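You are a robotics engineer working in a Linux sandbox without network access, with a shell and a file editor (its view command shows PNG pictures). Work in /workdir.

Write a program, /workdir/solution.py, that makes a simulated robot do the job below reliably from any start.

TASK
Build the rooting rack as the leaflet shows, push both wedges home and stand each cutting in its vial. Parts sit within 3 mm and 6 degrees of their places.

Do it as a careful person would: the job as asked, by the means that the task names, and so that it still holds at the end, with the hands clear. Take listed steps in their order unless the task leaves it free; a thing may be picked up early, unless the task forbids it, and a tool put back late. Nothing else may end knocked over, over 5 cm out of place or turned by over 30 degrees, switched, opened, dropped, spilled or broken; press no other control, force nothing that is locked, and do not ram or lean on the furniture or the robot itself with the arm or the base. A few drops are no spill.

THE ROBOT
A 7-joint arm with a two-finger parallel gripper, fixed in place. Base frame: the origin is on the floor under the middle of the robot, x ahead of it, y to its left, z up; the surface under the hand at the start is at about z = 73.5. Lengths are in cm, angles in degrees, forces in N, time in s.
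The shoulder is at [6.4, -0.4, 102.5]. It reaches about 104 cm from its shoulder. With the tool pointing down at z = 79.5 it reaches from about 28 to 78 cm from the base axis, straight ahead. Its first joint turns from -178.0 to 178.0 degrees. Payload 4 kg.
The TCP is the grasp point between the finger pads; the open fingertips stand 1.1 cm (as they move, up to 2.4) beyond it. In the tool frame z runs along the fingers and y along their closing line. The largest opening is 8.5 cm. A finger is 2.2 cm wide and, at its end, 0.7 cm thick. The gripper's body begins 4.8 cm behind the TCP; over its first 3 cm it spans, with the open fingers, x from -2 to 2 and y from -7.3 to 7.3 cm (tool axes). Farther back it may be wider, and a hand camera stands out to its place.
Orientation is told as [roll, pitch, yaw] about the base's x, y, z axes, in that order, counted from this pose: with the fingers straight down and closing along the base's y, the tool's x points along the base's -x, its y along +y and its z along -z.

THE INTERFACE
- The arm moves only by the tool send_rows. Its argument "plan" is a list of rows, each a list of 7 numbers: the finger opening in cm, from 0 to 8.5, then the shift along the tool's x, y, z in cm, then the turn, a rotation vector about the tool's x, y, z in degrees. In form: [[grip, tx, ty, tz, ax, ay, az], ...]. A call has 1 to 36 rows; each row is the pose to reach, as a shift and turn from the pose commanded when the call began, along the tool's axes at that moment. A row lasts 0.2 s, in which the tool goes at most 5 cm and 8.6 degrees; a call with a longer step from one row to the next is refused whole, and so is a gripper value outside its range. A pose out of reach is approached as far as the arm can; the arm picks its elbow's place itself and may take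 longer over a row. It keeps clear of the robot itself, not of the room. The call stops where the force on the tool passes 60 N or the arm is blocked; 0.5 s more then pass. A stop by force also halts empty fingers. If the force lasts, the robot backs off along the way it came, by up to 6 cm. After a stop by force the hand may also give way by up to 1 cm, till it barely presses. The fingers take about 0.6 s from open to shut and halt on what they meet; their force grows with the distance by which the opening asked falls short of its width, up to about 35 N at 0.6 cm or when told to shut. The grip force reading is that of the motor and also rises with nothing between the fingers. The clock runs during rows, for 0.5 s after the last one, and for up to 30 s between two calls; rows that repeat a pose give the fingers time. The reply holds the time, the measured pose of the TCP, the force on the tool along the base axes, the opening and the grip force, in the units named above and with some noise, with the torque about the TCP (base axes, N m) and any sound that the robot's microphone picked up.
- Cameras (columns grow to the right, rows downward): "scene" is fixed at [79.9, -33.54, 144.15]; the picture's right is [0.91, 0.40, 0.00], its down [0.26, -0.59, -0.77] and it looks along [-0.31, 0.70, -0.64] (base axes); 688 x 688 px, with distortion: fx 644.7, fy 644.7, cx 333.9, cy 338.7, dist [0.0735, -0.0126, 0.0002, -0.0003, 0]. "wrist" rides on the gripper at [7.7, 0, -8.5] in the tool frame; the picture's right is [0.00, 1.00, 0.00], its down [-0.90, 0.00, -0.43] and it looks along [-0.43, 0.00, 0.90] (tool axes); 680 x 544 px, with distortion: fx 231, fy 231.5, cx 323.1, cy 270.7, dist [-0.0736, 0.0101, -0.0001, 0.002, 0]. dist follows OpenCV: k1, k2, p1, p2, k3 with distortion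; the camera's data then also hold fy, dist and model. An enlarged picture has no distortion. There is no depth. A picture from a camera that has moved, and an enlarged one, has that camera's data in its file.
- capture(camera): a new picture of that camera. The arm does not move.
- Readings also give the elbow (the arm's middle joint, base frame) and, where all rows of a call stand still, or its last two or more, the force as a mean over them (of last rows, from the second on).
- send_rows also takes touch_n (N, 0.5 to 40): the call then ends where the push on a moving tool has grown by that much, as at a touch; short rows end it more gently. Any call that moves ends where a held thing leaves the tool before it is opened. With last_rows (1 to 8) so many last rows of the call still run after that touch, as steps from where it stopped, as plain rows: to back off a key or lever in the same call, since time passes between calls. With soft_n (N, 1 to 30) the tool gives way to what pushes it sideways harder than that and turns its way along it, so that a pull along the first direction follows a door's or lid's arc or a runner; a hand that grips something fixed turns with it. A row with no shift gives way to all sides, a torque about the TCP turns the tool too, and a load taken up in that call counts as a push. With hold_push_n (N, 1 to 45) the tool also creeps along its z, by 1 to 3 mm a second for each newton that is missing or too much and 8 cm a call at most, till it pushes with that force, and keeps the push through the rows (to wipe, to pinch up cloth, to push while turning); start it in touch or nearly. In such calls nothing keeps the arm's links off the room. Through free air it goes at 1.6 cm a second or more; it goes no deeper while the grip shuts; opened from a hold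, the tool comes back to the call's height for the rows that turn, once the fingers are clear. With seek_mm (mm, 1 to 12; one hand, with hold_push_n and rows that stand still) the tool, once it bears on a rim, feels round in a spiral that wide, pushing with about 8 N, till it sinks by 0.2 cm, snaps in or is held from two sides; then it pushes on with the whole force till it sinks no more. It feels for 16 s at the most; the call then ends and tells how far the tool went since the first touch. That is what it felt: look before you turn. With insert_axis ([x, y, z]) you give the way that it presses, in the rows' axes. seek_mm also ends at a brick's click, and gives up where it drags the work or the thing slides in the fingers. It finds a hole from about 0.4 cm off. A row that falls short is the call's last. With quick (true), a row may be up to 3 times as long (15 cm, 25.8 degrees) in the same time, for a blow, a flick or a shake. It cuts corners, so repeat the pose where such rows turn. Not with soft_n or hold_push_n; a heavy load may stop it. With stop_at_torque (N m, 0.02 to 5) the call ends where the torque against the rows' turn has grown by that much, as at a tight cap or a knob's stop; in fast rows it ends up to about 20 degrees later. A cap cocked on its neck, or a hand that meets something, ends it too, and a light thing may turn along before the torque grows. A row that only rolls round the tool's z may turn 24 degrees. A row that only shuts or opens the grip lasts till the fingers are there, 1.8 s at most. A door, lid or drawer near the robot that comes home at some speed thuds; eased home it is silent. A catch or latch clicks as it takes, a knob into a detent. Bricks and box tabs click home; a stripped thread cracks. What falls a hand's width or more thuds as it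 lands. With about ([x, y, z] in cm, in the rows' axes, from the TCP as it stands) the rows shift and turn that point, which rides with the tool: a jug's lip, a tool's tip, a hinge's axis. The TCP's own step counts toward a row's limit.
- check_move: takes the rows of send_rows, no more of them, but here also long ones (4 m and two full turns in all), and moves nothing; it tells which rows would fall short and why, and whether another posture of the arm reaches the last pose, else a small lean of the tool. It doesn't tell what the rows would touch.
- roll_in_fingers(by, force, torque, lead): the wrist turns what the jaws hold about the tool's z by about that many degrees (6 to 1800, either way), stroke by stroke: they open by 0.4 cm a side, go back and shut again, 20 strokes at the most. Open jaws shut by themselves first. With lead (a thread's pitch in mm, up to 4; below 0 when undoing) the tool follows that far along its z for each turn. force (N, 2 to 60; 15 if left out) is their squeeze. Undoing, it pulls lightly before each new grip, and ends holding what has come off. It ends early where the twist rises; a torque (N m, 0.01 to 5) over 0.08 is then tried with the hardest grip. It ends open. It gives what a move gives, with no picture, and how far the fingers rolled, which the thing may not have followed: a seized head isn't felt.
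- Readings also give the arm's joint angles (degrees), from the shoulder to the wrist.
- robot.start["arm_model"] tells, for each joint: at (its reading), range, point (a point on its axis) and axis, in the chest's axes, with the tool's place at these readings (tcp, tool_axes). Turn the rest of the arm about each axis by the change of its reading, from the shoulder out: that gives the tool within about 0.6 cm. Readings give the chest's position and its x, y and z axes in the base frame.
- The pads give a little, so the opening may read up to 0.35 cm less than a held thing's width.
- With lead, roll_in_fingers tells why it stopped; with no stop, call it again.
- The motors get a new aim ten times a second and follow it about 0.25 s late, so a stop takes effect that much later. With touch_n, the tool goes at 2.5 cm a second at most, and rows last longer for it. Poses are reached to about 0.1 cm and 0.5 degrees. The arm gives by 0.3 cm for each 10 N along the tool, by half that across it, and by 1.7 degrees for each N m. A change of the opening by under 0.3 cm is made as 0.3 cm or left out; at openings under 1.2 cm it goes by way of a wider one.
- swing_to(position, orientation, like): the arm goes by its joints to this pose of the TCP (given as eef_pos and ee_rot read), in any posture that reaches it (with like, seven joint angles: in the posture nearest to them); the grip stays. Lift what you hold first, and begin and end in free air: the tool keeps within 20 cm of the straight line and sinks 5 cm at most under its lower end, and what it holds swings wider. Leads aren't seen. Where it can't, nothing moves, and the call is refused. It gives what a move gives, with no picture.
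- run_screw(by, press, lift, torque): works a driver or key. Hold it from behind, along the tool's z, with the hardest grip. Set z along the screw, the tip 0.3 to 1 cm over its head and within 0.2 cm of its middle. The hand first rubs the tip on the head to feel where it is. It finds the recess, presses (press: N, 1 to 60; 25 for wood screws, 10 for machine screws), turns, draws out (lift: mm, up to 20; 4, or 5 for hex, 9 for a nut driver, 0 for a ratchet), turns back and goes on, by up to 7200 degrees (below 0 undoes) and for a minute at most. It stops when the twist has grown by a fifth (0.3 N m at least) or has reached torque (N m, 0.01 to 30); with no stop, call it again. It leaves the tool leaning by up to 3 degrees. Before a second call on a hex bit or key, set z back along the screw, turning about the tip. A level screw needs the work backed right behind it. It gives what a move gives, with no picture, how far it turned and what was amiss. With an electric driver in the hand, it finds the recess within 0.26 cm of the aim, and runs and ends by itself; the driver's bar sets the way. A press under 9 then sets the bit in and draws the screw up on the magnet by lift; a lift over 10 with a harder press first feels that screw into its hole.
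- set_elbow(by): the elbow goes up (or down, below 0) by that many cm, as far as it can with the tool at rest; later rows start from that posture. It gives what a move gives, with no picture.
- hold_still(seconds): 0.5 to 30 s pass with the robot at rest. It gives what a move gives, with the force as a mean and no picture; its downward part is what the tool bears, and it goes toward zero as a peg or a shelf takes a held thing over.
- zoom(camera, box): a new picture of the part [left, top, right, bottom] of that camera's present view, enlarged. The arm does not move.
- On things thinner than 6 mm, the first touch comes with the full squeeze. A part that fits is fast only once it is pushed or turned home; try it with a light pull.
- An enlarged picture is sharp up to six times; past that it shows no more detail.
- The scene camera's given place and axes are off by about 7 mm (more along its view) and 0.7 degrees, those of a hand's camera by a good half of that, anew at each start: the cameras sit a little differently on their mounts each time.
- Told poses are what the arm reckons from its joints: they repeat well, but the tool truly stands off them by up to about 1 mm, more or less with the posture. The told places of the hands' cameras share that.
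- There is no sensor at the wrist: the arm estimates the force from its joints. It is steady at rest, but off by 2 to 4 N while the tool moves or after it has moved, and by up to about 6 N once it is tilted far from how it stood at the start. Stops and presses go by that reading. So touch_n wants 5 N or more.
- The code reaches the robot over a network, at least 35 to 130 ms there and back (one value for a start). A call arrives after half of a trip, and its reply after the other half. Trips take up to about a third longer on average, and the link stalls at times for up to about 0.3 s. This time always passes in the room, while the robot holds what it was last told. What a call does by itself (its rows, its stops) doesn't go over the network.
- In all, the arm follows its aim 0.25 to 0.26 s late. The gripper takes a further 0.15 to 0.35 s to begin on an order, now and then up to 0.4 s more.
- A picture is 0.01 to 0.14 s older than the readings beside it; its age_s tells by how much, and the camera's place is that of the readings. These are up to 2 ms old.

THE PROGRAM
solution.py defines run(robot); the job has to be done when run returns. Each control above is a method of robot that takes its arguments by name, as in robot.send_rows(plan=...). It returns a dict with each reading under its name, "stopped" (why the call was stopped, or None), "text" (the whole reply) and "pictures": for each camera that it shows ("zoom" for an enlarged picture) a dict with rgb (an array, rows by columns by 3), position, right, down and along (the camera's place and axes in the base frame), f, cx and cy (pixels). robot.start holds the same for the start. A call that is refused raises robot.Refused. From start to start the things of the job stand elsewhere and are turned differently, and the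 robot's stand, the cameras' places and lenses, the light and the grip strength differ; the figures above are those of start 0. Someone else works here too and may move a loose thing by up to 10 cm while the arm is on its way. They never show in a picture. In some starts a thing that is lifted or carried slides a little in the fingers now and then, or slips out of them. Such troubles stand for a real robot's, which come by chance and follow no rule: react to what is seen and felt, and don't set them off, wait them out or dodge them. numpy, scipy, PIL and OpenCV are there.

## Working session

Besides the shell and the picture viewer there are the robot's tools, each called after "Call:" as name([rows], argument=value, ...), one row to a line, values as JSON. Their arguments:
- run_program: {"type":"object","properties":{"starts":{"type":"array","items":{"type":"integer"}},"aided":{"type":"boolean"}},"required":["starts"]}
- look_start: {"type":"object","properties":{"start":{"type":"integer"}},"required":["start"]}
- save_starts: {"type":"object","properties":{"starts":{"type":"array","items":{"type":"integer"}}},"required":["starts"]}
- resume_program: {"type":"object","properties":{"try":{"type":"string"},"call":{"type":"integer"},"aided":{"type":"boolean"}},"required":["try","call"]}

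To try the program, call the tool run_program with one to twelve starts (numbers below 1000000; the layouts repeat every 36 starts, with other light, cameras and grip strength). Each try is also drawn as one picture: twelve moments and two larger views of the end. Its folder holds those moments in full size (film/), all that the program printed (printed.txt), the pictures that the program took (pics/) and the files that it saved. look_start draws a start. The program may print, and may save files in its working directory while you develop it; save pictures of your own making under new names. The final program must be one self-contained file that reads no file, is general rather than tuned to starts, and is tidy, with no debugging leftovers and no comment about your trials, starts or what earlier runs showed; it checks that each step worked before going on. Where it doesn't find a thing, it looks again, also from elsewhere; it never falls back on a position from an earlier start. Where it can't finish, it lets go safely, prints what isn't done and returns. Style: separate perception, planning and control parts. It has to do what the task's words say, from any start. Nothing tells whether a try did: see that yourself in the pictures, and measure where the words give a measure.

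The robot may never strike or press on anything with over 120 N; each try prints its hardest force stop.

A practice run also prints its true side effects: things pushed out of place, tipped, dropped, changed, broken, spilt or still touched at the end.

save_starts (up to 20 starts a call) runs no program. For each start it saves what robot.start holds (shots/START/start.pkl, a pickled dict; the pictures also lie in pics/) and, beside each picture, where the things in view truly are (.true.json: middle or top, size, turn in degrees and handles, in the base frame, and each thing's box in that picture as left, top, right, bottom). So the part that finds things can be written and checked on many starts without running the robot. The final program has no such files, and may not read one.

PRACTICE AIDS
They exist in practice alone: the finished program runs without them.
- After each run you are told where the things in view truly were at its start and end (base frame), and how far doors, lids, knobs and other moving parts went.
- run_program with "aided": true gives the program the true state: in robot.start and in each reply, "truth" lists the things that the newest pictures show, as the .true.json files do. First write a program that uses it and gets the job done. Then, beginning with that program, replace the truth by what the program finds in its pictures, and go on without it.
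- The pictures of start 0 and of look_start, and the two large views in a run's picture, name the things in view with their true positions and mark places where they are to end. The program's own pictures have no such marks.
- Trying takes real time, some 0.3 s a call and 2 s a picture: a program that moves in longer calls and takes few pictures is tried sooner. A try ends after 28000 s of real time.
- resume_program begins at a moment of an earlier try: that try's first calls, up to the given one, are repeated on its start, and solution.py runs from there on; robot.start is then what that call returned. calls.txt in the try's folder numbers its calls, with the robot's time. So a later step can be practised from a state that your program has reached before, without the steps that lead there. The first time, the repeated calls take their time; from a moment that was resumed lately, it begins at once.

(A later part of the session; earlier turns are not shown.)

Call:
run_program(starts=[1620,1849,1731,1772,1886,1909,1948,1987,2026,2065], aided=true)

```text
start 1620: the program did not end by itself; ended at 754 s after 466 calls; force stops 0; side effects: none; picture: runs/066_start1620/film.png
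truly, at the start (base frame, cm): side cheek middle [37.9, 60.6, 79.6], turned -45.0 degrees; locking wedge middle [26.0, 53.2, 75.4], turned -36.0 degrees; side cheek middle [69.8, 28.7, 79.6], turned -45.0 degrees; locking wedge middle [34.3, 49.9, 75.4], turned -43.0 degrees; top rail middle [40.4, 31.2, 76.1], turned -45.0 degrees; rooting vial middle [28.7, 66.8, 79.9], turned -136.0 degrees; tradescantia cutting middle [75.2, 24.7, 75.8], turned -2.0 degrees; rooting vial middle [36.1, 83.1, 74.9], turned 136.0 degrees; pothos cutting middle [45.0, 38.3, 75.8], turned 13.0 degrees; rooting vial middle [21.6, 69.7, 79.9], turned -154.0 degrees; coleus cutting middle [64.0, 1.5, 75.8], turned 114.0 degrees; rooting vial middle [18.3, 51.0, 79.9], turned -27.0 degrees; philodendron cutting middle [73.7, 8.9, 75.8], turned -62.0 degrees; slate sign middle [30.9, 69.0, 76.8], turned -45.0 degrees
truly, at the end (base frame, cm): side cheek middle [62.6, 33.9, 80.2], turned -45.0 degrees; locking wedge middle [62.7, 33.8, 84.4], turned 135.0 degrees; side cheek middle [43.0, 53.4, 80.2], turned -45.0 degrees; locking wedge middle [42.9, 53.5, 84.4], turned -45.0 degrees; top rail middle [52.8, 43.7, 82.9], turned -45.0 degrees; rooting vial middle [46.0, 50.4, 80.7], turned -151.0 degrees; tradescantia cutting middle [75.2, 24.7, 75.8], turned -2.0 degrees; rooting vial middle [36.1, 83.1, 74.9], turned 136.0 degrees; pothos cutting middle [45.0, 38.3, 75.8], turned 13.0 degrees; rooting vial middle [21.6, 69.7, 79.9], turned -154.0 degrees; coleus cutting middle [64.0, 1.5, 75.8], turned 114.0 degrees; rooting vial middle [18.3, 51.0, 79.9], turned -27.0 degrees; philodendron cutting middle [73.7, 8.9, 75.8], turned -62.0 degrees; slate sign middle [50.3, 41.1, 77.2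], turned -45.0 degrees; rooting rack base middle [52.8, 43.6, 75.4], turned -45.0 degrees; work board middle [47.7, 38.5, 76.6], turned -45.0 degrees
DROP cheek [-17.24   0.58  21.34]
left cheek: it slipped out of the fingers
DROP wedge [-35.84 -14.21  16.07]
right cheek: it slipped out of the fingers
DROP slate [-18.58   2.52  18.42]
slate: it slipped out of the fingers
right wedge: the wedge lies otherwise than it seemed

start 1849: the program ran to its end; ended at 1611 s after 856 calls; force stops 0; side effects: none; picture: runs/066_start1849/film.png
truly, at the start (base frame, cm): side cheek middle [59.6, 16.0, 79.6], turned -90.0 degrees; locking wedge middle [48.7, -3.5, 75.4], turned -58.0 degrees; side cheek middle [59.7, -29.0, 79.6], turned -90.0 degrees; locking wedge middle [66.1, -26.1, 75.4], turned -69.0 degrees; top rail middle [40.7, -6.5, 76.1], turned -90.0 degrees; rooting vial middle [56.0, 26.8, 79.9], turned 14.0 degrees; tradescantia cutting middle [48.2, -16.1, 75.8], turned 158.0 degrees; rooting vial middle [54.9, 21.1, 79.9], turned 23.0 degrees; pothos cutting middle [61.0, -33.6, 75.8], turned -73.0 degrees; rooting vial middle [48.9, 5.0, 79.9], turned -30.0 degrees; coleus cutting middle [47.7, -25.4, 75.8], turned 165.0 degrees; rooting vial middle [52.7, 35.4, 79.9], turned 59.0 degrees; philodendron cutting middle [55.2, -39.8, 75.8], turned -162.0 degrees; slate sign middle [60.6, 27.0, 76.8], turned -90.0 degrees; work board middle [50.9, -6.5, 76.6], turned -90.0 degrees; rooting rack base middle [58.2, -6.5, 75.4], turned -90.0 degrees
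truly, at the end (base frame, cm): side cheek middle [58.2, 7.3, 80.2], turned -90.0 degrees; locking wedge middle [58.2, 7.5, 84.4], turned -90.0 degrees; side cheek middle [58.2, -20.2, 80.2], turned -90.0 degrees; locking wedge middle [58.2, -20.5, 84.4], turned 90.0 degrees; top rail middle [58.2, -6.5, 82.9], turned -90.0 degrees; rooting vial middle [58.2, -16.0, 80.7], turned 13.0 degrees; tradescantia cutting middle [58.3, 3.2, 87.8], turned -171.0 degrees; rooting vial middle [58.2, -3.3, 80.7], turned 28.0 degrees; pothos cutting middle [58.3, -3.3, 87.7], turned 151.0 degrees; rooting vial middle [58.3, 3.1, 80.7], turned -15.0 degrees; coleus cutting middle [58.3, -9.7, 87.7], turned 159.0 degrees; rooting vial middle [58.2, -9.7, 80.7], turned -31.0 degrees; philodendron cutting middle [58.3, -16.1, 87.8], turned 152.0 degrees; slate sign middle [54.7, -6.5, 77.2], turned -90.0 degrees; work board middle [50.9, -6.5, 76.6], turned -90.0 degrees; rooting rack base middle [58.2, -6.5, 75.4], turned -90.0 degrees
DROP cheek [-19.67   1.07  21.26]
left cheek: it slipped out of the fingers
slate: something close by is not where it was
DROP slate [ 0.02 -3.48 18.87]
slate: it slipped out of the fingers
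slate: the slate is not where it was
vial 2: the vial is not where it was
DROP vial [-27.52  -3.25  19.2 ]
vial 2: it slipped out of the fingers
Not done: nothing
calls 856 real 2468 t 1610.7

start 1731: the program ran to its end; ended at 1359 s after 601 calls; force stops 0; side effects: none; picture: runs/066_start1731/film.png
truly, at the start (base frame, cm): side cheek middle [41.5, 50.0, 79.6], turned -45.0 degrees; locking wedge middle [15.0, 45.2, 75.4], turned -64.0 degrees; side cheek middle [73.3, 18.1, 79.6], turned -45.0 degrees; locking wedge middle [77.9, -4.7, 75.4], turned -102.0 degrees; top rail middle [43.9, 20.6, 76.1], turned -45.0 degrees; rooting vial middle [31.1, 56.1, 79.9], turned -48.0 degrees; tradescantia cutting middle [59.3, -0.1, 75.8], turned -142.0 degrees; rooting vial middle [55.2, 45.0, 79.9], turned 7.0 degrees; pothos cutting middle [77.8, 9.2, 75.8], turned 86.0 degrees; rooting vial middle [38.5, 35.7, 79.9], turned 91.0 degrees; coleus cutting middle [56.7, 20.2, 75.8], turned 33.0 degrees; rooting vial middle [61.7, 39.0, 79.9], turned -46.0 degrees; philodendron cutting middle [69.0, -7.4, 75.8], turned 42.0 degrees; slate sign middle [34.4, 58.4, 76.8], turned -45.0 degrees
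truly, at the end (base frame, cm): side cheek middle [46.6, 42.8, 80.2], turned -45.0 degrees; locking wedge middle [15.0, 45.2, 75.4], turned -64.0 degrees; side cheek middle [66.1, 23.2, 80.2], turned -45.0 degrees; locking wedge middle [77.9, -4.7, 75.4], turned -102.0 degrees; top rail middle [43.9, 20.6, 76.1], turned -45.0 degrees; rooting vial middle [31.1, 56.1, 79.9], turned -48.0 degrees; tradescantia cutting middle [59.3, -0.1, 75.8], turned -142.0 degrees; rooting vial middle [55.2, 45.0, 79.9], turned 7.0 degrees; pothos cutting middle [77.8, 9.2, 75.8], turned 86.0 degrees; rooting vial middle [38.5, 35.7, 79.9], turned 91.0 degrees; coleus cutting middle [56.7, 20.2, 75.8], turned 33.0 degrees; rooting vial middle [61.7, 39.0, 79.9], turned -46.0 degrees; philodendron cutting middle [69.0, -7.4, 75.8], turned 42.0 degrees; slate sign middle [54.4, 36.1, 78.4], turned 134.0 degrees; work board middle [51.2, 27.9, 76.6], turned -45.0 degrees; rooting rack base middle [56.3, 33.0, 75.4], turned -45.0 degrees
DROP slate [-8.83  0.85 19.02]
slate: it slipped out of the fingers
slate: no slate is to be had
slate: no slate is to be had
slate: no slate is to be had
slate: no slate is to be had
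slate: no slate is to be had
slate: no slate is to be had
slate: no slate is to be had
slate: no slate is to be had
slate: no slate is to be had
slate: no slate is to be had
slate: no slate is to be had
slate: no slate is to be had
slate: no slate is to be had
slate: no slate is to be had
slate: no slate is to be had
slate: no slate is to be had
slate: no slate is to be had
slate: no slate is to be had
slate: no slate is to be had
slate: no slate is to be had
slate: no slate is to be had
slate: no slate is to be had
slate: no slate is to be had
Giving up: the slate could not be fitted.
Not done: slate, top rail, left wedge, right wedge, vial 1, vial 2, vial 3, vial 4, purple cutting, green cutting, red cutting, yellow cutting
calls 601 real 2382 t 1358.6

start 1772: the program ran to its end; ended at 1697 s after 706 calls; force stops 0; side effects: none; picture: runs/066_start1772/film.png
truly, at the start (base frame, cm): side cheek middle [34.4, 57.0, 79.6], turned -45.0 degrees; locking wedge middle [19.1, 67.5, 75.4], turned -67.0 degrees; side cheek middle [66.2, 25.2, 79.6], turned -45.0 degrees; locking wedge middle [60.1, 38.9, 75.4], turned 136.0 degrees; top rail middle [36.9, 27.7, 76.1], turned -45.0 degrees; rooting vial middle [38.4, 38.4, 79.9], turned -109.0 degrees; tradescantia cutting middle [72.1, 29.7, 75.7], turned -141.0 degrees; rooting vial middle [23.9, 51.9, 79.9], turned 102.0 degrees; pothos cutting middle [61.0, 23.8, 76.1], turned 27.0 degrees; rooting vial middle [42.1, 30.7, 79.9], turned -12.0 degrees; coleus cutting middle [74.1, 19.6, 75.8], turned -115.0 degrees; rooting vial middle [16.0, 59.8, 79.9], turned 180.0 degrees; philodendron cutting middle [74.1, 8.7, 75.8], turned 119.0 degrees; slate sign middle [27.3, 65.5,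 76.8], turned -45.0 degrees; work board middle [44.1, 34.9, 76.6], turned -45.0 degrees; rooting rack base middle [49.3, 40.1, 75.4], turned -45.0 degrees
truly, at the end (base frame, cm): side cheek middle [39.5, 49.9, 80.2], turned -45.0 degrees; locking wedge middle [19.1, 67.5, 75.4], turned -67.0 degrees; side cheek middle [59.0, 30.4, 80.2], turned -45.0 degrees; locking wedge middle [60.1, 38.9, 75.4], turned 136.0 degrees; top rail middle [36.9, 27.7, 76.1], turned -45.0 degrees; rooting vial middle [38.4, 38.4, 79.9], turned -109.0 degrees; tradescantia cutting middle [72.1, 29.7, 75.7], turned -141.0 degrees; rooting vial middle [23.9, 51.9, 79.9], turned 102.0 degrees; pothos cutting middle [11.7, 55.3, 75.8], turned 102.0 degrees; rooting vial middle [42.1, 30.7, 79.9], turned -12.0 degrees; coleus cutting middle [74.1, 19.6, 75.8], turned -115.0 degrees; rooting vial middle [16.0, 59.8, 79.9], turned 180.0 degrees; philodendron cutting middle [74.1, 8.7, 75.8], turned 119.0 degrees; slate sign middle [53.4, 47.4, 74.6], turned 135.0 degrees; work board middle [44.1, 34.9, 76.6], turned -45.0 degrees; rooting rack base middle [49.2, 40.1, 75.4], turned -45.0 degrees
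DROP cheek [21.    1.35 21.36]
right cheek: it slipped out of the fingers
DROP slate [-12.05   1.93  18.76]
slate: it slipped out of the fingers
slate: no slate is to be had
slate: no slate is to be had
slate: no slate is to be had
slate: no slate is to be had
slate: no slate is to be had
slate: no slate is to be had
slate: no slate is to be had
slate: no slate is to be had
slate: no slate is to be had
slate: no slate is to be had
slate: no slate is to be had
slate: no slate is to be had
slate: no slate is to be had
slate: no slate is to be had
slate: no slate is to be had
slate: no slate is to be had
slate: no slate is to be had
slate: no slate is to be had
slate: no slate is to be had
slate: no slate is to be had
slate: no slate is to be had
slate: no slate is to be had
Giving up: the slate could not be fitted.
Not done: slate, top rail, left wedge, right wedge, vial 1, vial 2, vial 3, vial 4, purple cutting, green cutting, red cutting, yellow cutting
calls 706 real 2431 t 1697.3

start 1886: the program ran to its end; ended at 1200 s after 753 calls; force stops 0; side effects: none; picture: runs/066_start1886/film.png
truly, at the start (base frame, cm): side cheek middle [30.9, 53.5, 79.6], turned -45.0 degrees; locking wedge middle [14.9, 58.0, 75.4], turned -17.0 degrees; side cheek middle [62.7, 21.7, 79.6], turned -45.0 degrees; locking wedge middle [40.2, 25.7, 75.4], turned 103.0 degrees; top rail middle [33.3, 24.1, 76.1], turned -45.0 degrees; rooting vial middle [29.6, 62.7, 79.9], turned 34.0 degrees; tradescantia cutting middle [72.7, 9.2, 75.8], turned 120.0 degrees; rooting vial middle [34.9, 58.7, 79.9], turned -12.0 degrees; pothos cutting middle [24.5, 25.0, 75.8], turned -132.0 degrees; rooting vial middle [6.9, 47.9, 79.9], turned 126.0 degrees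; coleus cutting middle [49.3, 19.3, 75.8], turned 16.0 degrees; rooting vial middle [16.8, 46.0, 79.9], turned 18.0 degrees; philodendron cutting middle [47.4, 5.6, 75.8], turned -104.0 degrees; slate sign middle [23.8, 62.0, 76.8], turned -45.0 degrees; work board middle [40.6, 31.4, 76.6], turned -45.0 degrees; rooting rack base middle [45.7, 36.5, 75.4], turned -45.0 degrees
truly, at the end (base frame, cm): side cheek middle [36.0, 46.3, 80.2], turned -45.0 degrees; locking wedge middle [35.8, 46.4, 84.4], turned -45.0 degrees; side cheek middle [55.5, 26.8, 80.2], turned -46.0 degrees; locking wedge middle [55.6, 26.6, 84.4], turned 134.0 degrees; top rail middle [45.7, 36.5, 82.9], turned -45.0 degrees; rooting vial middle [48.0, 34.3, 80.7], turned 34.0 degrees; tradescantia cutting middle [39.0, 43.3, 87.8], turned -126.0 degrees; rooting vial middle [39.0, 43.3, 80.7], turned 1.0 degrees; pothos cutting middle [43.5, 38.8, 87.7], turned -161.0 degrees; rooting vial middle [52.5, 29.8, 80.7], turned 22.0 degrees; coleus cutting middle [48.1, 34.3, 87.7], turned -177.0 degrees; rooting vial middle [43.4, 38.7, 80.7], turned -44.0 degrees; philodendron cutting middle [52.5, 29.7, 87.8], turned -163.0 degrees; slate sign middle [43.3, 34.0, 77.2], turned -45.0 degrees; work board middle [40.6, 31.4, 76.6], turned -45.0 degrees; rooting rack base middle [45.7, 36.5, 75.4], turned -45.0 degrees
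DROP cheek [22.45  1.45 14.66]
right cheek: it slipped out of the fingers
DROP top rail [  0.01 -17.46   6.03]
top rail: it slipped out of the fingers
vial 2: the vial has slid in the fingers
Not done: nothing
calls 753 real 1998 t 1199.5

start 1909: the program ran to its end; ended at 1692 s after 716 calls; force stops 0; side effects: none; picture: runs/066_start1909/film.png
truly, at the start (base frame, cm): side cheek middle [54.6, 6.0, 79.6], turned -90.0 degrees; locking wedge middle [51.6, 18.6, 75.4], turned -178.0 degrees; side cheek middle [54.7, -39.0, 79.6], turned -90.0 degrees; locking wedge middle [56.2, -42.7, 75.4], turned -164.0 degrees; top rail middle [35.7, -16.5, 76.1], turned -90.0 degrees; rooting vial middle [31.1, 11.1, 79.9], turned -141.0 degrees; tradescantia cutting middle [34.7, -45.6, 75.7], turned 115.0 degrees; rooting vial middle [45.4, 23.7, 79.9], turned 136.0 degrees; pothos cutting middle [39.1, -58.0, 75.7], turned 22.0 degrees; rooting vial middle [69.1, 13.8, 74.9], turned 89.0 degrees; coleus cutting middle [46.9, -55.7, 75.8], turned -86.0 degrees; rooting vial middle [42.4, -17.2, 79.9], turned -109.0 degrees; philodendron cutting middle [50.2, -48.3, 75.8], turned -1.0 degrees; slate sign middle [55.6, 17.0, 76.8], turned -90.0 degrees; work board middle [45.9, -16.5, 76.6], turned -90.0 degrees; rooting rack base middle [53.2, -16.5, 75.4], turned -90.0 degrees
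truly, at the end (base frame, cm): side cheek middle [53.2, -2.7, 80.2], turned -90.0 degrees; locking wedge middle [51.6, 18.6, 75.4], turned -178.0 degrees; side cheek middle [53.2, -30.0, 80.3], turned -90.0 degrees; locking wedge middle [56.2, -42.7, 75.4], turned -164.0 degrees; top rail middle [48.7, -16.8, 80.9], turned -77.0 degrees; rooting vial middle [31.1, 11.1, 79.9], turned -141.0 degrees; tradescantia cutting middle [34.7, -45.6, 75.7], turned 115.0 degrees; rooting vial middle [45.4, 23.7, 79.9], turned 136.0 degrees; pothos cutting middle [39.1, -58.0, 75.7], turned 22.0 degrees; rooting vial middle [69.1, 13.8, 74.9], turned 89.0 degrees; coleus cutting middle [46.9, -55.7, 75.8], turned -86.0 degrees; rooting vial middle [42.4, -17.2, 79.9], turned -109.0 degrees; philodendron cutting middle [50.2, -48.3, 75.8], turned -1.0 degrees; slate sign middle [49.7, -16.5, 77.2], turned -90.0 degrees; work board middle [45.9, -16.5, 76.6], turned -90.0 degrees; rooting rack base middle [53.2, -16.5, 75.4], turned -90.0 degrees
DROP top rail [-2.5  -1.55 15.23]
top rail: it slipped out of the fingers
top rail: no top rail is to be had
top rail: no top rail is to be had
top rail: no top rail is to be had
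top rail: no top rail is to be had
top rail: no top rail is to be had
top rail: no top rail is to be had
top rail: no top rail is to be had
top rail: no top rail is to be had
top rail: no top rail is to be had
top rail: no top rail is to be had
top rail: no top rail is to be had
top rail: no top rail is to be had
top rail: no top rail is to be had
top rail: no top rail is to be had
top rail: no top rail is to be had
top rail: no top rail is to be had
top rail: no top rail is to be had
top rail: no top rail is to be had
top rail: no top rail is to be had
top rail: no top rail is to be had
top rail: no top rail is to be had
top rail: no top rail is to be had
top rail: no top rail is to be had
Giving up: the top rail could not be fitted.
Not done: top rail, left wedge, right wedge, vial 1, vial 2, vial 3, vial 4, purple cutting, green cutting, red cutting, yellow cutting
calls 716 real 2613 t 1692.3

start 1948: the program ran to its end; ended at 1462 s after 989 calls; force stops 0; side effects: none; picture: runs/066_start1948/film.png
truly, at the start (base frame, cm): side cheek middle [54.6, 11.0, 79.6], turned -90.0 degrees; locking wedge middle [61.1, -17.9, 75.4], turned -93.0 degrees; side cheek middle [54.7, -34.0, 79.6], turned -90.0 degrees; locking wedge middle [32.2, 8.5, 75.4], turned 179.0 degrees; top rail middle [35.7, -11.5, 76.1], turned -90.0 degrees; rooting vial middle [38.5, 29.5, 79.9], turned 105.0 degrees; tradescantia cutting middle [37.1, -48.6, 75.8], turned -45.0 degrees; rooting vial middle [46.1, 24.3, 79.9], turned -13.0 degrees; pothos cutting middle [54.1, -48.6, 75.8], turned 119.0 degrees; rooting vial middle [58.6, 29.7, 79.9], turned 5.0 degrees; coleus cutting middle [41.5, -30.5, 75.8], turned 88.0 degrees; rooting vial middle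 [51.2, 17.6, 79.9], turned 17.0 degrees; philodendron cutting middle [47.0, -52.1, 75.8], turned -156.0 degrees; slate sign middle [55.6, 22.0, 76.8], turned -90.0 degrees; rooting rack base middle [53.2, -11.5, 75.4], turned -90.0 degrees; work board middle [45.9, -11.5, 76.6], turned -90.0 degrees
truly, at the end (base frame, cm): side cheek middle [53.2, 2.3, 80.2], turned -90.0 degrees; locking wedge middle [53.2, -25.5, 84.4], turned 90.0 degrees; side cheek middle [53.2, -25.3, 80.2], turned -90.0 degrees; locking wedge middle [53.2, 2.5, 84.4], turned -90.0 degrees; top rail middle [53.2, -11.5, 82.9], turned -90.0 degrees; rooting vial middle [53.2, -21.1, 80.7], turned 104.0 degrees; tradescantia cutting middle [53.3, -1.9, 87.8], turned -159.0 degrees; rooting vial middle [53.2, -8.3, 80.7], turned -13.0 degrees; pothos cutting middle [53.2, -8.3, 87.7], turned 168.0 degrees; rooting vial middle [53.2, -14.7, 80.7], turned 6.0 degrees; coleus cutting middle [53.3, -14.8, 87.7], turned 162.0 degrees; rooting vial middle [53.2, -1.8, 80.7], turned 16.0 degrees; philodendron cutting middle [53.2, -21.1, 87.8], turned 136.0 degrees; slate sign middle [49.7, -11.5, 77.2], turned -90.0 degrees; work board middle [45.9, -11.5, 76.6], turned -90.0 degrees; rooting rack base middle [53.2, -11.5, 75.4], turned -90.0 degrees
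DROP cheek [-22.48   1.42  11.65]
left cheek: the cheek has slid in the fingers
DROP cheek [22.52  1.42 11.73]
right cheek: the cheek has slid in the fingers
DROP slate [-8.32  0.66 18.42]
slate: it slipped out of the fingers
DROP top rail [  0.23 -17.58   8.26]
top rail: it slipped out of the fingers
left wedge: the wedge is not where it was
DROP wedge [-13.08 -17.83  12.54]
left wedge: it slipped out of the fingers
DROP purple cutting [ 23.11 -12.96  17.87]
purple cutting: the purple cutting cannot be made out in the fingers
DROP red cutting [  9.78 -12.12  17.67]
red cutting: the red cutting is not where it was
Not done: nothing
calls 989 real 2320 t 1462.4

start 1987: the program ran to its end; ended at 1394 s after 617 calls; force stops 0; side effects: none; picture: runs/066_start1987/film.png
truly, at the start (base frame, cm): side cheek middle [34.4, 57.0, 79.6], turned -45.0 degrees; locking wedge middle [14.0, 62.7, 75.4], turned -37.0 degrees; side cheek middle [66.2, 25.2, 79.6], turned -45.0 degrees; locking wedge middle [48.1, 11.3, 75.4], turned -125.0 degrees; top rail middle [36.9, 27.7, 76.1], turned -45.0 degrees; rooting vial middle [13.1, 45.9, 79.9], turned 113.0 degrees; tradescantia cutting middle [71.4, 18.6, 75.8], turned 54.0 degrees; rooting vial middle [9.7, 56.1, 79.9], turned -104.0 degrees; pothos cutting middle [73.0, 5.4, 75.8], turned -29.0 degrees; rooting vial middle [27.8, 45.0, 79.9], turned -6.0 degrees; coleus cutting middle [59.2, 13.4, 75.8], turned -139.0 degrees; rooting vial middle [31.5, 69.0, 79.9], turned -33.0 degrees; philodendron cutting middle [57.2, 3.8, 75.8], turned 14.0 degrees; slate sign middle [27.3, 65.5, 76.8], turned -45.0 degrees; work board middle [44.1, 34.9, 76.6], turned -45.0 degrees; rooting rack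 base middle [49.2, 40.1, 75.4], turned -45.0 degrees
truly, at the end (base frame, cm): side cheek middle [39.5, 49.8, 80.2], turned -45.0 degrees; locking wedge middle [14.0, 62.7, 75.4], turned -37.0 degrees; side cheek middle [59.0, 30.3, 80.2], turned -45.0 degrees; locking wedge middle [48.1, 11.3, 75.4], turned -125.0 degrees; top rail middle [36.9, 27.7, 76.1], turned -45.0 degrees; rooting vial middle [13.1, 45.9, 79.9], turned 113.0 degrees; tradescantia cutting middle [71.4, 18.6, 75.8], turned 54.0 degrees; rooting vial middle [9.7, 56.1, 79.9], turned -104.0 degrees; pothos cutting middle [73.0, 5.4, 75.8], turned -29.0 degrees; rooting vial middle [27.8, 45.0, 79.9], turned -6.0 degrees; coleus cutting middle [59.2, 13.4, 75.8], turned -139.0 degrees; rooting vial middle [31.5, 69.0, 79.9], turned -33.0 degrees; philodendron cutting middle [57.2, 3.8, 75.8], turned 14.0 degrees; slate sign middle [45.5, 36.2, 75.9], turned -45.0 degrees; work board middle [44.1, 34.9, 76.6], turned -45.0 degrees; rooting rack base middle [49.3, 40.1, 75.4], turned -45.0 degrees
DROP slate [ 2.7  -3.47 16.65]
slate: it slipped out of the fingers
slate: it slipped out of the fingers
slate: no slate is to be had
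slate: no slate is to be had
slate: no slate is to be had
slate: no slate is to be had
slate: no slate is to be had
slate: no slate is to be had
slate: no slate is to be had
slate: no slate is to be had
slate: no slate is to be had
slate: no slate is to be had
slate: no slate is to be had
slate: no slate is to be had
slate: no slate is to be had
slate: no slate is to be had
slate: no slate is to be had
slate: no slate is to be had
slate: no slate is to be had
slate: no slate is to be had
slate: no slate is to be had
slate: no slate is to be had
slate: no slate is to be had
slate: no slate is to be had
Giving up: the slate could not be fitted.
Not done: slate, top rail, left wedge, right wedge, vial 1, vial 2, vial 3, vial 4, purple cutting, green cutting, red cutting, yellow cutting
calls 617 real 2022 t 1393.8

start 2026: the program ran to its end; ended at 1964 s after 1059 calls; force stops 0; side effects: none; picture: runs/066_start2026/film.png
truly, at the start (base frame, cm): side cheek middle [34.4, 50.0, 79.6], turned -45.0 degrees; locking wedge middle [39.9, 10.2, 75.4], turned -61.0 degrees; side cheek middle [66.2, 18.1, 79.6], turned -45.0 degrees; locking wedge middle [50.2, 15.7, 75.4], turned 51.0 degrees; top rail middle [36.9, 20.6, 76.1], turned -45.0 degrees; rooting vial middle [36.5, 29.0, 79.9], turned 161.0 degrees; tradescantia cutting middle [68.7, 10.4, 75.8], turned -126.0 degrees; rooting vial middle [19.9, 53.5, 79.9], turned -149.0 degrees; pothos cutting middle [67.7, 1.8, 75.8], turned -66.0 degrees; rooting vial middle [48.3, 23.0, 79.9], turned -50.0 degrees; coleus cutting middle [73.6, 18.1, 75.7], turned 158.0 degrees; rooting vial middle [15.8, 36.6, 79.9], turned -17.0 degrees; philodendron cutting middle [54.2, 1.0, 75.8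], turned 107.0 degrees; slate sign middle [27.3, 58.4, 76.8], turned -45.0 degrees; work board middle [44.1, 27.9, 76.6], turned -45.0 degrees; rooting rack base middle [49.3, 33.0, 75.4], turned -45.0 degrees
truly, at the end (base frame, cm): side cheek middle [39.5, 42.7, 80.2], turned -45.0 degrees; locking wedge middle [39.3, 42.8, 84.4], turned -45.0 degrees; side cheek middle [59.0, 23.2, 80.2], turned -45.0 degrees; locking wedge middle [59.2, 23.1, 84.4], turned 135.0 degrees; top rail middle [49.3, 33.0, 82.9], turned -45.0 degrees; rooting vial middle [42.5, 39.7, 80.7], turned 147.0 degrees; tradescantia cutting middle [42.5, 39.7, 87.8], turned -141.0 degrees; rooting vial middle [56.0, 26.2, 80.7], turned -149.0 degrees; pothos cutting middle [47.0, 35.2, 87.7], turned -179.0 degrees; rooting vial middle [47.0, 35.3, 80.7], turned -51.0 degrees; coleus cutting middle [51.5, 30.8, 87.7], turned -156.0 degrees; rooting vial middle [51.5, 30.8, 80.7], turned -16.0 degrees; philodendron cutting middle [56.1, 26.2, 87.8], turned -156.0 degrees; slate sign middle [46.8, 30.5, 77.2], turned -45.0 degrees; work board middle [44.1, 27.9, 76.6], turned -45.0 degrees; rooting rack base middle [49.3, 33.0, 75.4], turned -45.0 degrees
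DROP slate [-33.27   2.46   6.82]
slate: the slate has slid in the fingers
DROP top rail [ 0.27 -9.76 16.27]
top rail: it slipped out of the fingers
top rail: no top rail is to be had
top rail: no top rail is to be had
top rail: no top rail is to be had
top rail: no top rail is to be had
top rail: no top rail is to be had
top rail: no top rail is to be had
top rail: no top rail is to be had
top rail: no top rail is to be had
top rail: no top rail is to be had
left wedge: the wedge is not where it was
DROP wedge [  8.98 -22.64   8.46]
left wedge: it slipped out of the fingers
Not done: nothing
calls 1059 real 3543 t 1964.4

start 2065: the program ran to its end; ended at 1598 s after 821 calls; force stops 0; side effects: none; picture: runs/066_start2065/film.png
truly, at the start (base frame, cm): side cheek middle [59.6, 16.0, 79.6], turned -90.0 degrees; locking wedge middle [48.7, -3.5, 75.4], turned -58.0 degrees; side cheek middle [59.7, -29.0, 79.6], turned -90.0 degrees; locking wedge middle [66.1, -26.1, 75.4], turned -69.0 degrees; top rail middle [40.7, -6.5, 76.1], turned -90.0 degrees; rooting vial middle [56.0, 26.8, 79.9], turned 14.0 degrees; tradescantia cutting middle [48.2, -16.1, 75.8], turned 158.0 degrees; rooting vial middle [54.9, 21.1, 79.9], turned 23.0 degrees; pothos cutting middle [61.0, -33.6, 75.8], turned -73.0 degrees; rooting vial middle [48.9, 5.0, 79.9], turned -30.0 degrees; coleus cutting middle [47.7, -25.4, 75.8], turned 165.0 degrees; rooting vial middle [52.7, 35.4, 79.9], turned 59.0 degrees; philodendron cutting middle [55.2, -39.8, 75.8], turned -162.0 degrees; slate sign middle [60.6, 27.0, 76.8], turned -90.0 degrees; work board middle [50.9, -6.5, 76.6], turned -90.0 degrees; rooting rack base middle [58.2, -6.5, 75.4],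 turned -90.0 degrees
truly, at the end (base frame, cm): side cheek middle [58.2, 7.3, 80.2], turned -90.0 degrees; locking wedge middle [58.1, 7.6, 84.4], turned -90.0 degrees; side cheek middle [58.2, -20.3, 80.2], turned -90.0 degrees; locking wedge middle [58.2, -20.5, 84.4], turned 90.0 degrees; top rail middle [58.2, -6.5, 82.9], turned -90.0 degrees; rooting vial middle [42.2, 33.5, 79.9], turned 12.0 degrees; tradescantia cutting middle [48.2, -16.1, 75.8], turned 158.0 degrees; rooting vial middle [59.5, -5.1, 84.8], turned 7.0 degrees; pothos cutting middle [61.0, -33.6, 75.8], turned -73.0 degrees; rooting vial middle [58.1, 3.1, 80.7], turned -15.0 degrees; coleus cutting middle [47.7, -25.4, 75.8], turned 165.0 degrees; rooting vial middle [46.2, -44.5, 79.9], turned 0.0 degrees; philodendron cutting middle [55.2, -39.8, 75.8], turned -162.0 degrees; slate sign middle [54.7, -6.5, 77.2], turned -90.0 degrees; work board middle [50.9, -6.5, 76.6], turned -90.0 degrees; rooting rack base middle [58.2, -6.5, 75.4], turned -90.0 degrees
DROP cheek [-19.62   1.13  21.35]
left cheek: it slipped out of the fingers
DROP vial [-33.27  -2.23  17.93]
slate: it slipped out of the fingers
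DROP vial [-8.12  0.33 26.68]
vial 2: it slipped out of the fingers
vial 2: the vial is not where it was
vial 2: the vial is not where it was
vial 2: the vial is not where it was
vial 2: the vial is not where it was
vial 2: the vial is not where it was
vial 2: the vial is not where it was
vial 2: the vial is not where it was
vial 2: the vial is not where it was
vial 2: no vial is to be had
vial 2: the hand was held up
vial 2: the hand was held up
vial 2: the hand was held up
vial 2: the hand was held up
vial 2: the hand was held up
vial 2: the hand was held up
vial 2: the hand was held up
vial 2: the hand was held up
vial 2: the hand was held up
vial 2: the hand was held up
vial 2: the hand was held up
vial 2: the hand was held up
vial 2: the hand was held up
vial 2: the hand was held up
Giving up: the vial 2 could not be fitted.
Not done: vial 2, vial 3, vial 4, purple cutting, green cutting, red cutting, yellow cutting
calls 821 real 2737 t 1598.0
```

```bash
cd /workdir; ls; ls runs | tail -15; ls runs/066_start1620* | head -30; tail -40 runs/066_start1620*/log.txt
```

```text
dev
exp
log.txt
pics
runs
shots
solution.py
src
src_054
src_055
src_056
src_061
src_065
start0
view
062_start1849
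062_start1886
063_start1886
064_start1886
065_start1886
066_start1620
066_start1731
066_start1772
066_start1849
066_start1886
066_start1909
066_start1948
066_start1987
066_start2026
066_start2065
calls.txt
film
film.png
log.txt
pics
printed.txt
search138.pkl
search237.pkl
search67.pkl
solution.py
state101.pkl
state119.pkl
state177.pkl
state198.pkl
state217.pkl
state272.pkl
state30.pkl
state313.pkl
state349.pkl
state361.pkl
state369.pkl
state404.pkl
state432.pkl
state466.pkl
state47.pkl
#437  share bears_out vial 0.47
#437  share review vial 0.91
#437  share review green cutting nan
#438   send_ n2 {'touch_n': 8.0} t722 [-16.   -10.06  11.06] F [ 0.1 -0.3  0.6] g 3.99 0.1 
#439   send_ n2  t724 [-16.   -10.07  11.07] F [-0.1 -0.4  1. ] g 2.8 21.8 
#440   send_ n3  t725 [-16.   -10.06  12.58] F [-0.9  0.2 -0.7] g 2.8 21.2 
#441   send_ n4  t726 [-15.98 -10.03  23.59] F [-2.1  0.1 -1. ] g 2.8 21.5 
#442   swing n0  t729 [-9.57  0.01 25.61] F [-0.7 -0.7  0.2] g 2.8 21.4 
#443   send_ n2  t730 [-9.62  0.02 23.56] F [-2.2 -1.5  0. ] g 2.8 21.8 
#447  held VIAL [444, 445, 447] [ 0.04 -0.01  0.01 -0.1   0.2   0.  ] s0.57 at [-9.7   0.08 12.48]
#448   send_ n2 {'touch_n': 8.0} t736 [-9.54 -0.01 21.11] F [-0.9 -0.4  1. ] g 2.8 21.7 
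#452  fit follow_rack rack [449, 450, 452] [0.02 0.07 0.   0.   0.   0.05] s0.67 at [0.02 0.08 0.  ]
#452  fit follow_rack rack [449, 450, 452] [0.02 0.07 0.   0.   0.   0.05] s0.67 at [0.02 0.08 0.  ]
#452  fit at_rack rack [449] [ 0.07 -0.02 -0.   -0.    0.   -0.  ] s0.75 at [ 0.    0.07 -0.01]
#452  fit at_rack rack [450] [ 0.05 -0.06  0.    0.    0.   -0.  ] s0.54 at [-0.04  0.07 -0.02]
#452  fit at_rack rack [452] [-0.05 -0.05  0.   -0.   -0.    0.  ] s0.65 at [0.   0.06 0.03]
#452  held VIAL [449, 450, 452] [ 0.01 -0.02 -0.03 -0.01  0.12 -0.  ] s0.51 at [-9.61 -0.08 10.05]
#453   send_ n2  t740 [-9.54  0.01 20.37] F [-0.4 -0.   1.9] g 2.8 21.2 
#454   send_ n29 {'touch_n': 6} t747 [-9.57  0.01 12.43] F [0.7 0.  1.2] g 2.8 21.1 
#455   send_ n6 {'touch_n': 6} t748 [-9.59  0.04 11.88] F [ 0.6 -1.9  3. ] g 2.8 20.8 
#459  fit follow_rack rack [456, 457, 459] [0.03 0.07 0.   0.   0.   0.05] s0.62 at [0.03 0.08 0.  ]
#459  fit follow_rack rack [456, 457, 459] [0.03 0.07 0.   0.   0.   0.05] s0.62 at [0.03 0.08 0.  ]
#459  fit at_rack rack [456] [ 0.05 -0.   -0.    0.   -0.   -0.  ] s0.69 at [ 0.01  0.05 -0.  ]
#459  fit at_rack rack [457] [ 0.09  0.02 -0.    0.   -0.    0.  ] s0.54 at [0.03 0.08 0.01]
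#459  fit at_rack rack [459] [-0.05 -0.05  0.   -0.   -0.    0.  ] s0.61 at [0.01 0.06 0.04]
#459  held VIAL [456, 457, 459] [ 0.03 -0.04 -0.   -0.01 -0.1  -0.  ] s0.64 at [-9.68 -0.06  0.83]
#460   send_ n2  t751 [-9.59  0.04 11.79] F [ 0.6 -0.4  1.3] g 3.99 0.0 
#461   send_ n4  t752 [-9.6   0.04 14.8 ] F [ 0.5 -0.2  2.2] g 3.99 0.0 
#465  fit follow_rack rack [462, 463, 465] [0.02 0.06 0.   0.   0.   0.05] s0.66 at [ 0.02  0.07 -0.  ]
#465  fit follow_rack rack [462, 463, 465] [0.02 0.06 0.   0.   0.   0.05] s0.66 at [0.02 0.07 0.  ]
#465  fit at_rack rack [462] [ 0.04 -0.    0.    0.   -0.    0.  ] s0.79 at [ 0.01  0.04 -0.  ]
#465  fit at_rack rack [463] [ 0.06  0.01 -0.    0.   -0.    0.  ] s0.56 at [0.02 0.06 0.  ]
#465  fit at_rack rack [465] [-0.04 -0.05  0.   -0.   -0.    0.  ] s0.61 at [0.01 0.06 0.03]
#465  fit check_seated VIAL [462, 463, 465] [-0.01 -0.01  0.01  0.18 -0.09 -0.  ] s0.66 at [-9.61 -0.01  0.81]
#465  fit check_seated VIAL [462, 463, 465] [-0.02 -0.02  0.05  0.19 -0.16 -0.  ] s0.69 at [-9.63 -0.01  0.85]
#465  share bears_out vial nan
#465 SEATED vial 1 [0.04 0.2 ]
#466   send_ n1  t754 [-9.59  0.04 14.8 ] F [ 0.6 -0.3  2.2] g 3.99 0.0 
#466 STEP vial 1 real 1264
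#466 STEP vial 2 real 1264
```

```bash
cd /workdir; wc -l src/*.py; cat dev/build.sh; tail -30 runs/066_start1620*/printed.txt; tail -8 runs/066_start1620*/calls.txt; free -m
```

```text
   232 src/00_geometry.py
   112 src/10_kit.py
   208 src/12_kinds.py
   172 src/20_fitting.py
    72 src/22_board.py
   301 src/24_finding.py
    54 src/26_leaflet.py
    83 src/30_kinematics.py
   102 src/32_paths.py
   327 src/34_transfers.py
   152 src/40_control.py
   233 src/50_scout.py
   359 src/60_job.py
  2407 total
#!/bin/bash
cd /workdir
cat src/*.py "$@" > solution.py
python3 -c "import ast;ast.parse(open('solution.py').read())"
DROP cheek [-17.24   0.58  21.34]
left cheek: it slipped out of the fingers
DROP wedge [-35.84 -14.21  16.07]
right cheek: it slipped out of the fingers
DROP slate [-18.58   2.52  18.42]
slate: it slipped out of the fingers
right wedge: the wedge lies otherwise than it seemed
459 748.8 s zoom
460 751.2 s send_rows
461 752.5 s send_rows
462 752.6 s capture
463 752.7 s zoom
464 752.8 s capture
465 752.9 s zoom
466 754.0 s send_rows
               total        used        free      shared  buff/cache   available
Mem:            3984         410        3407          13         449        3573
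Swap:              0           0           0
```

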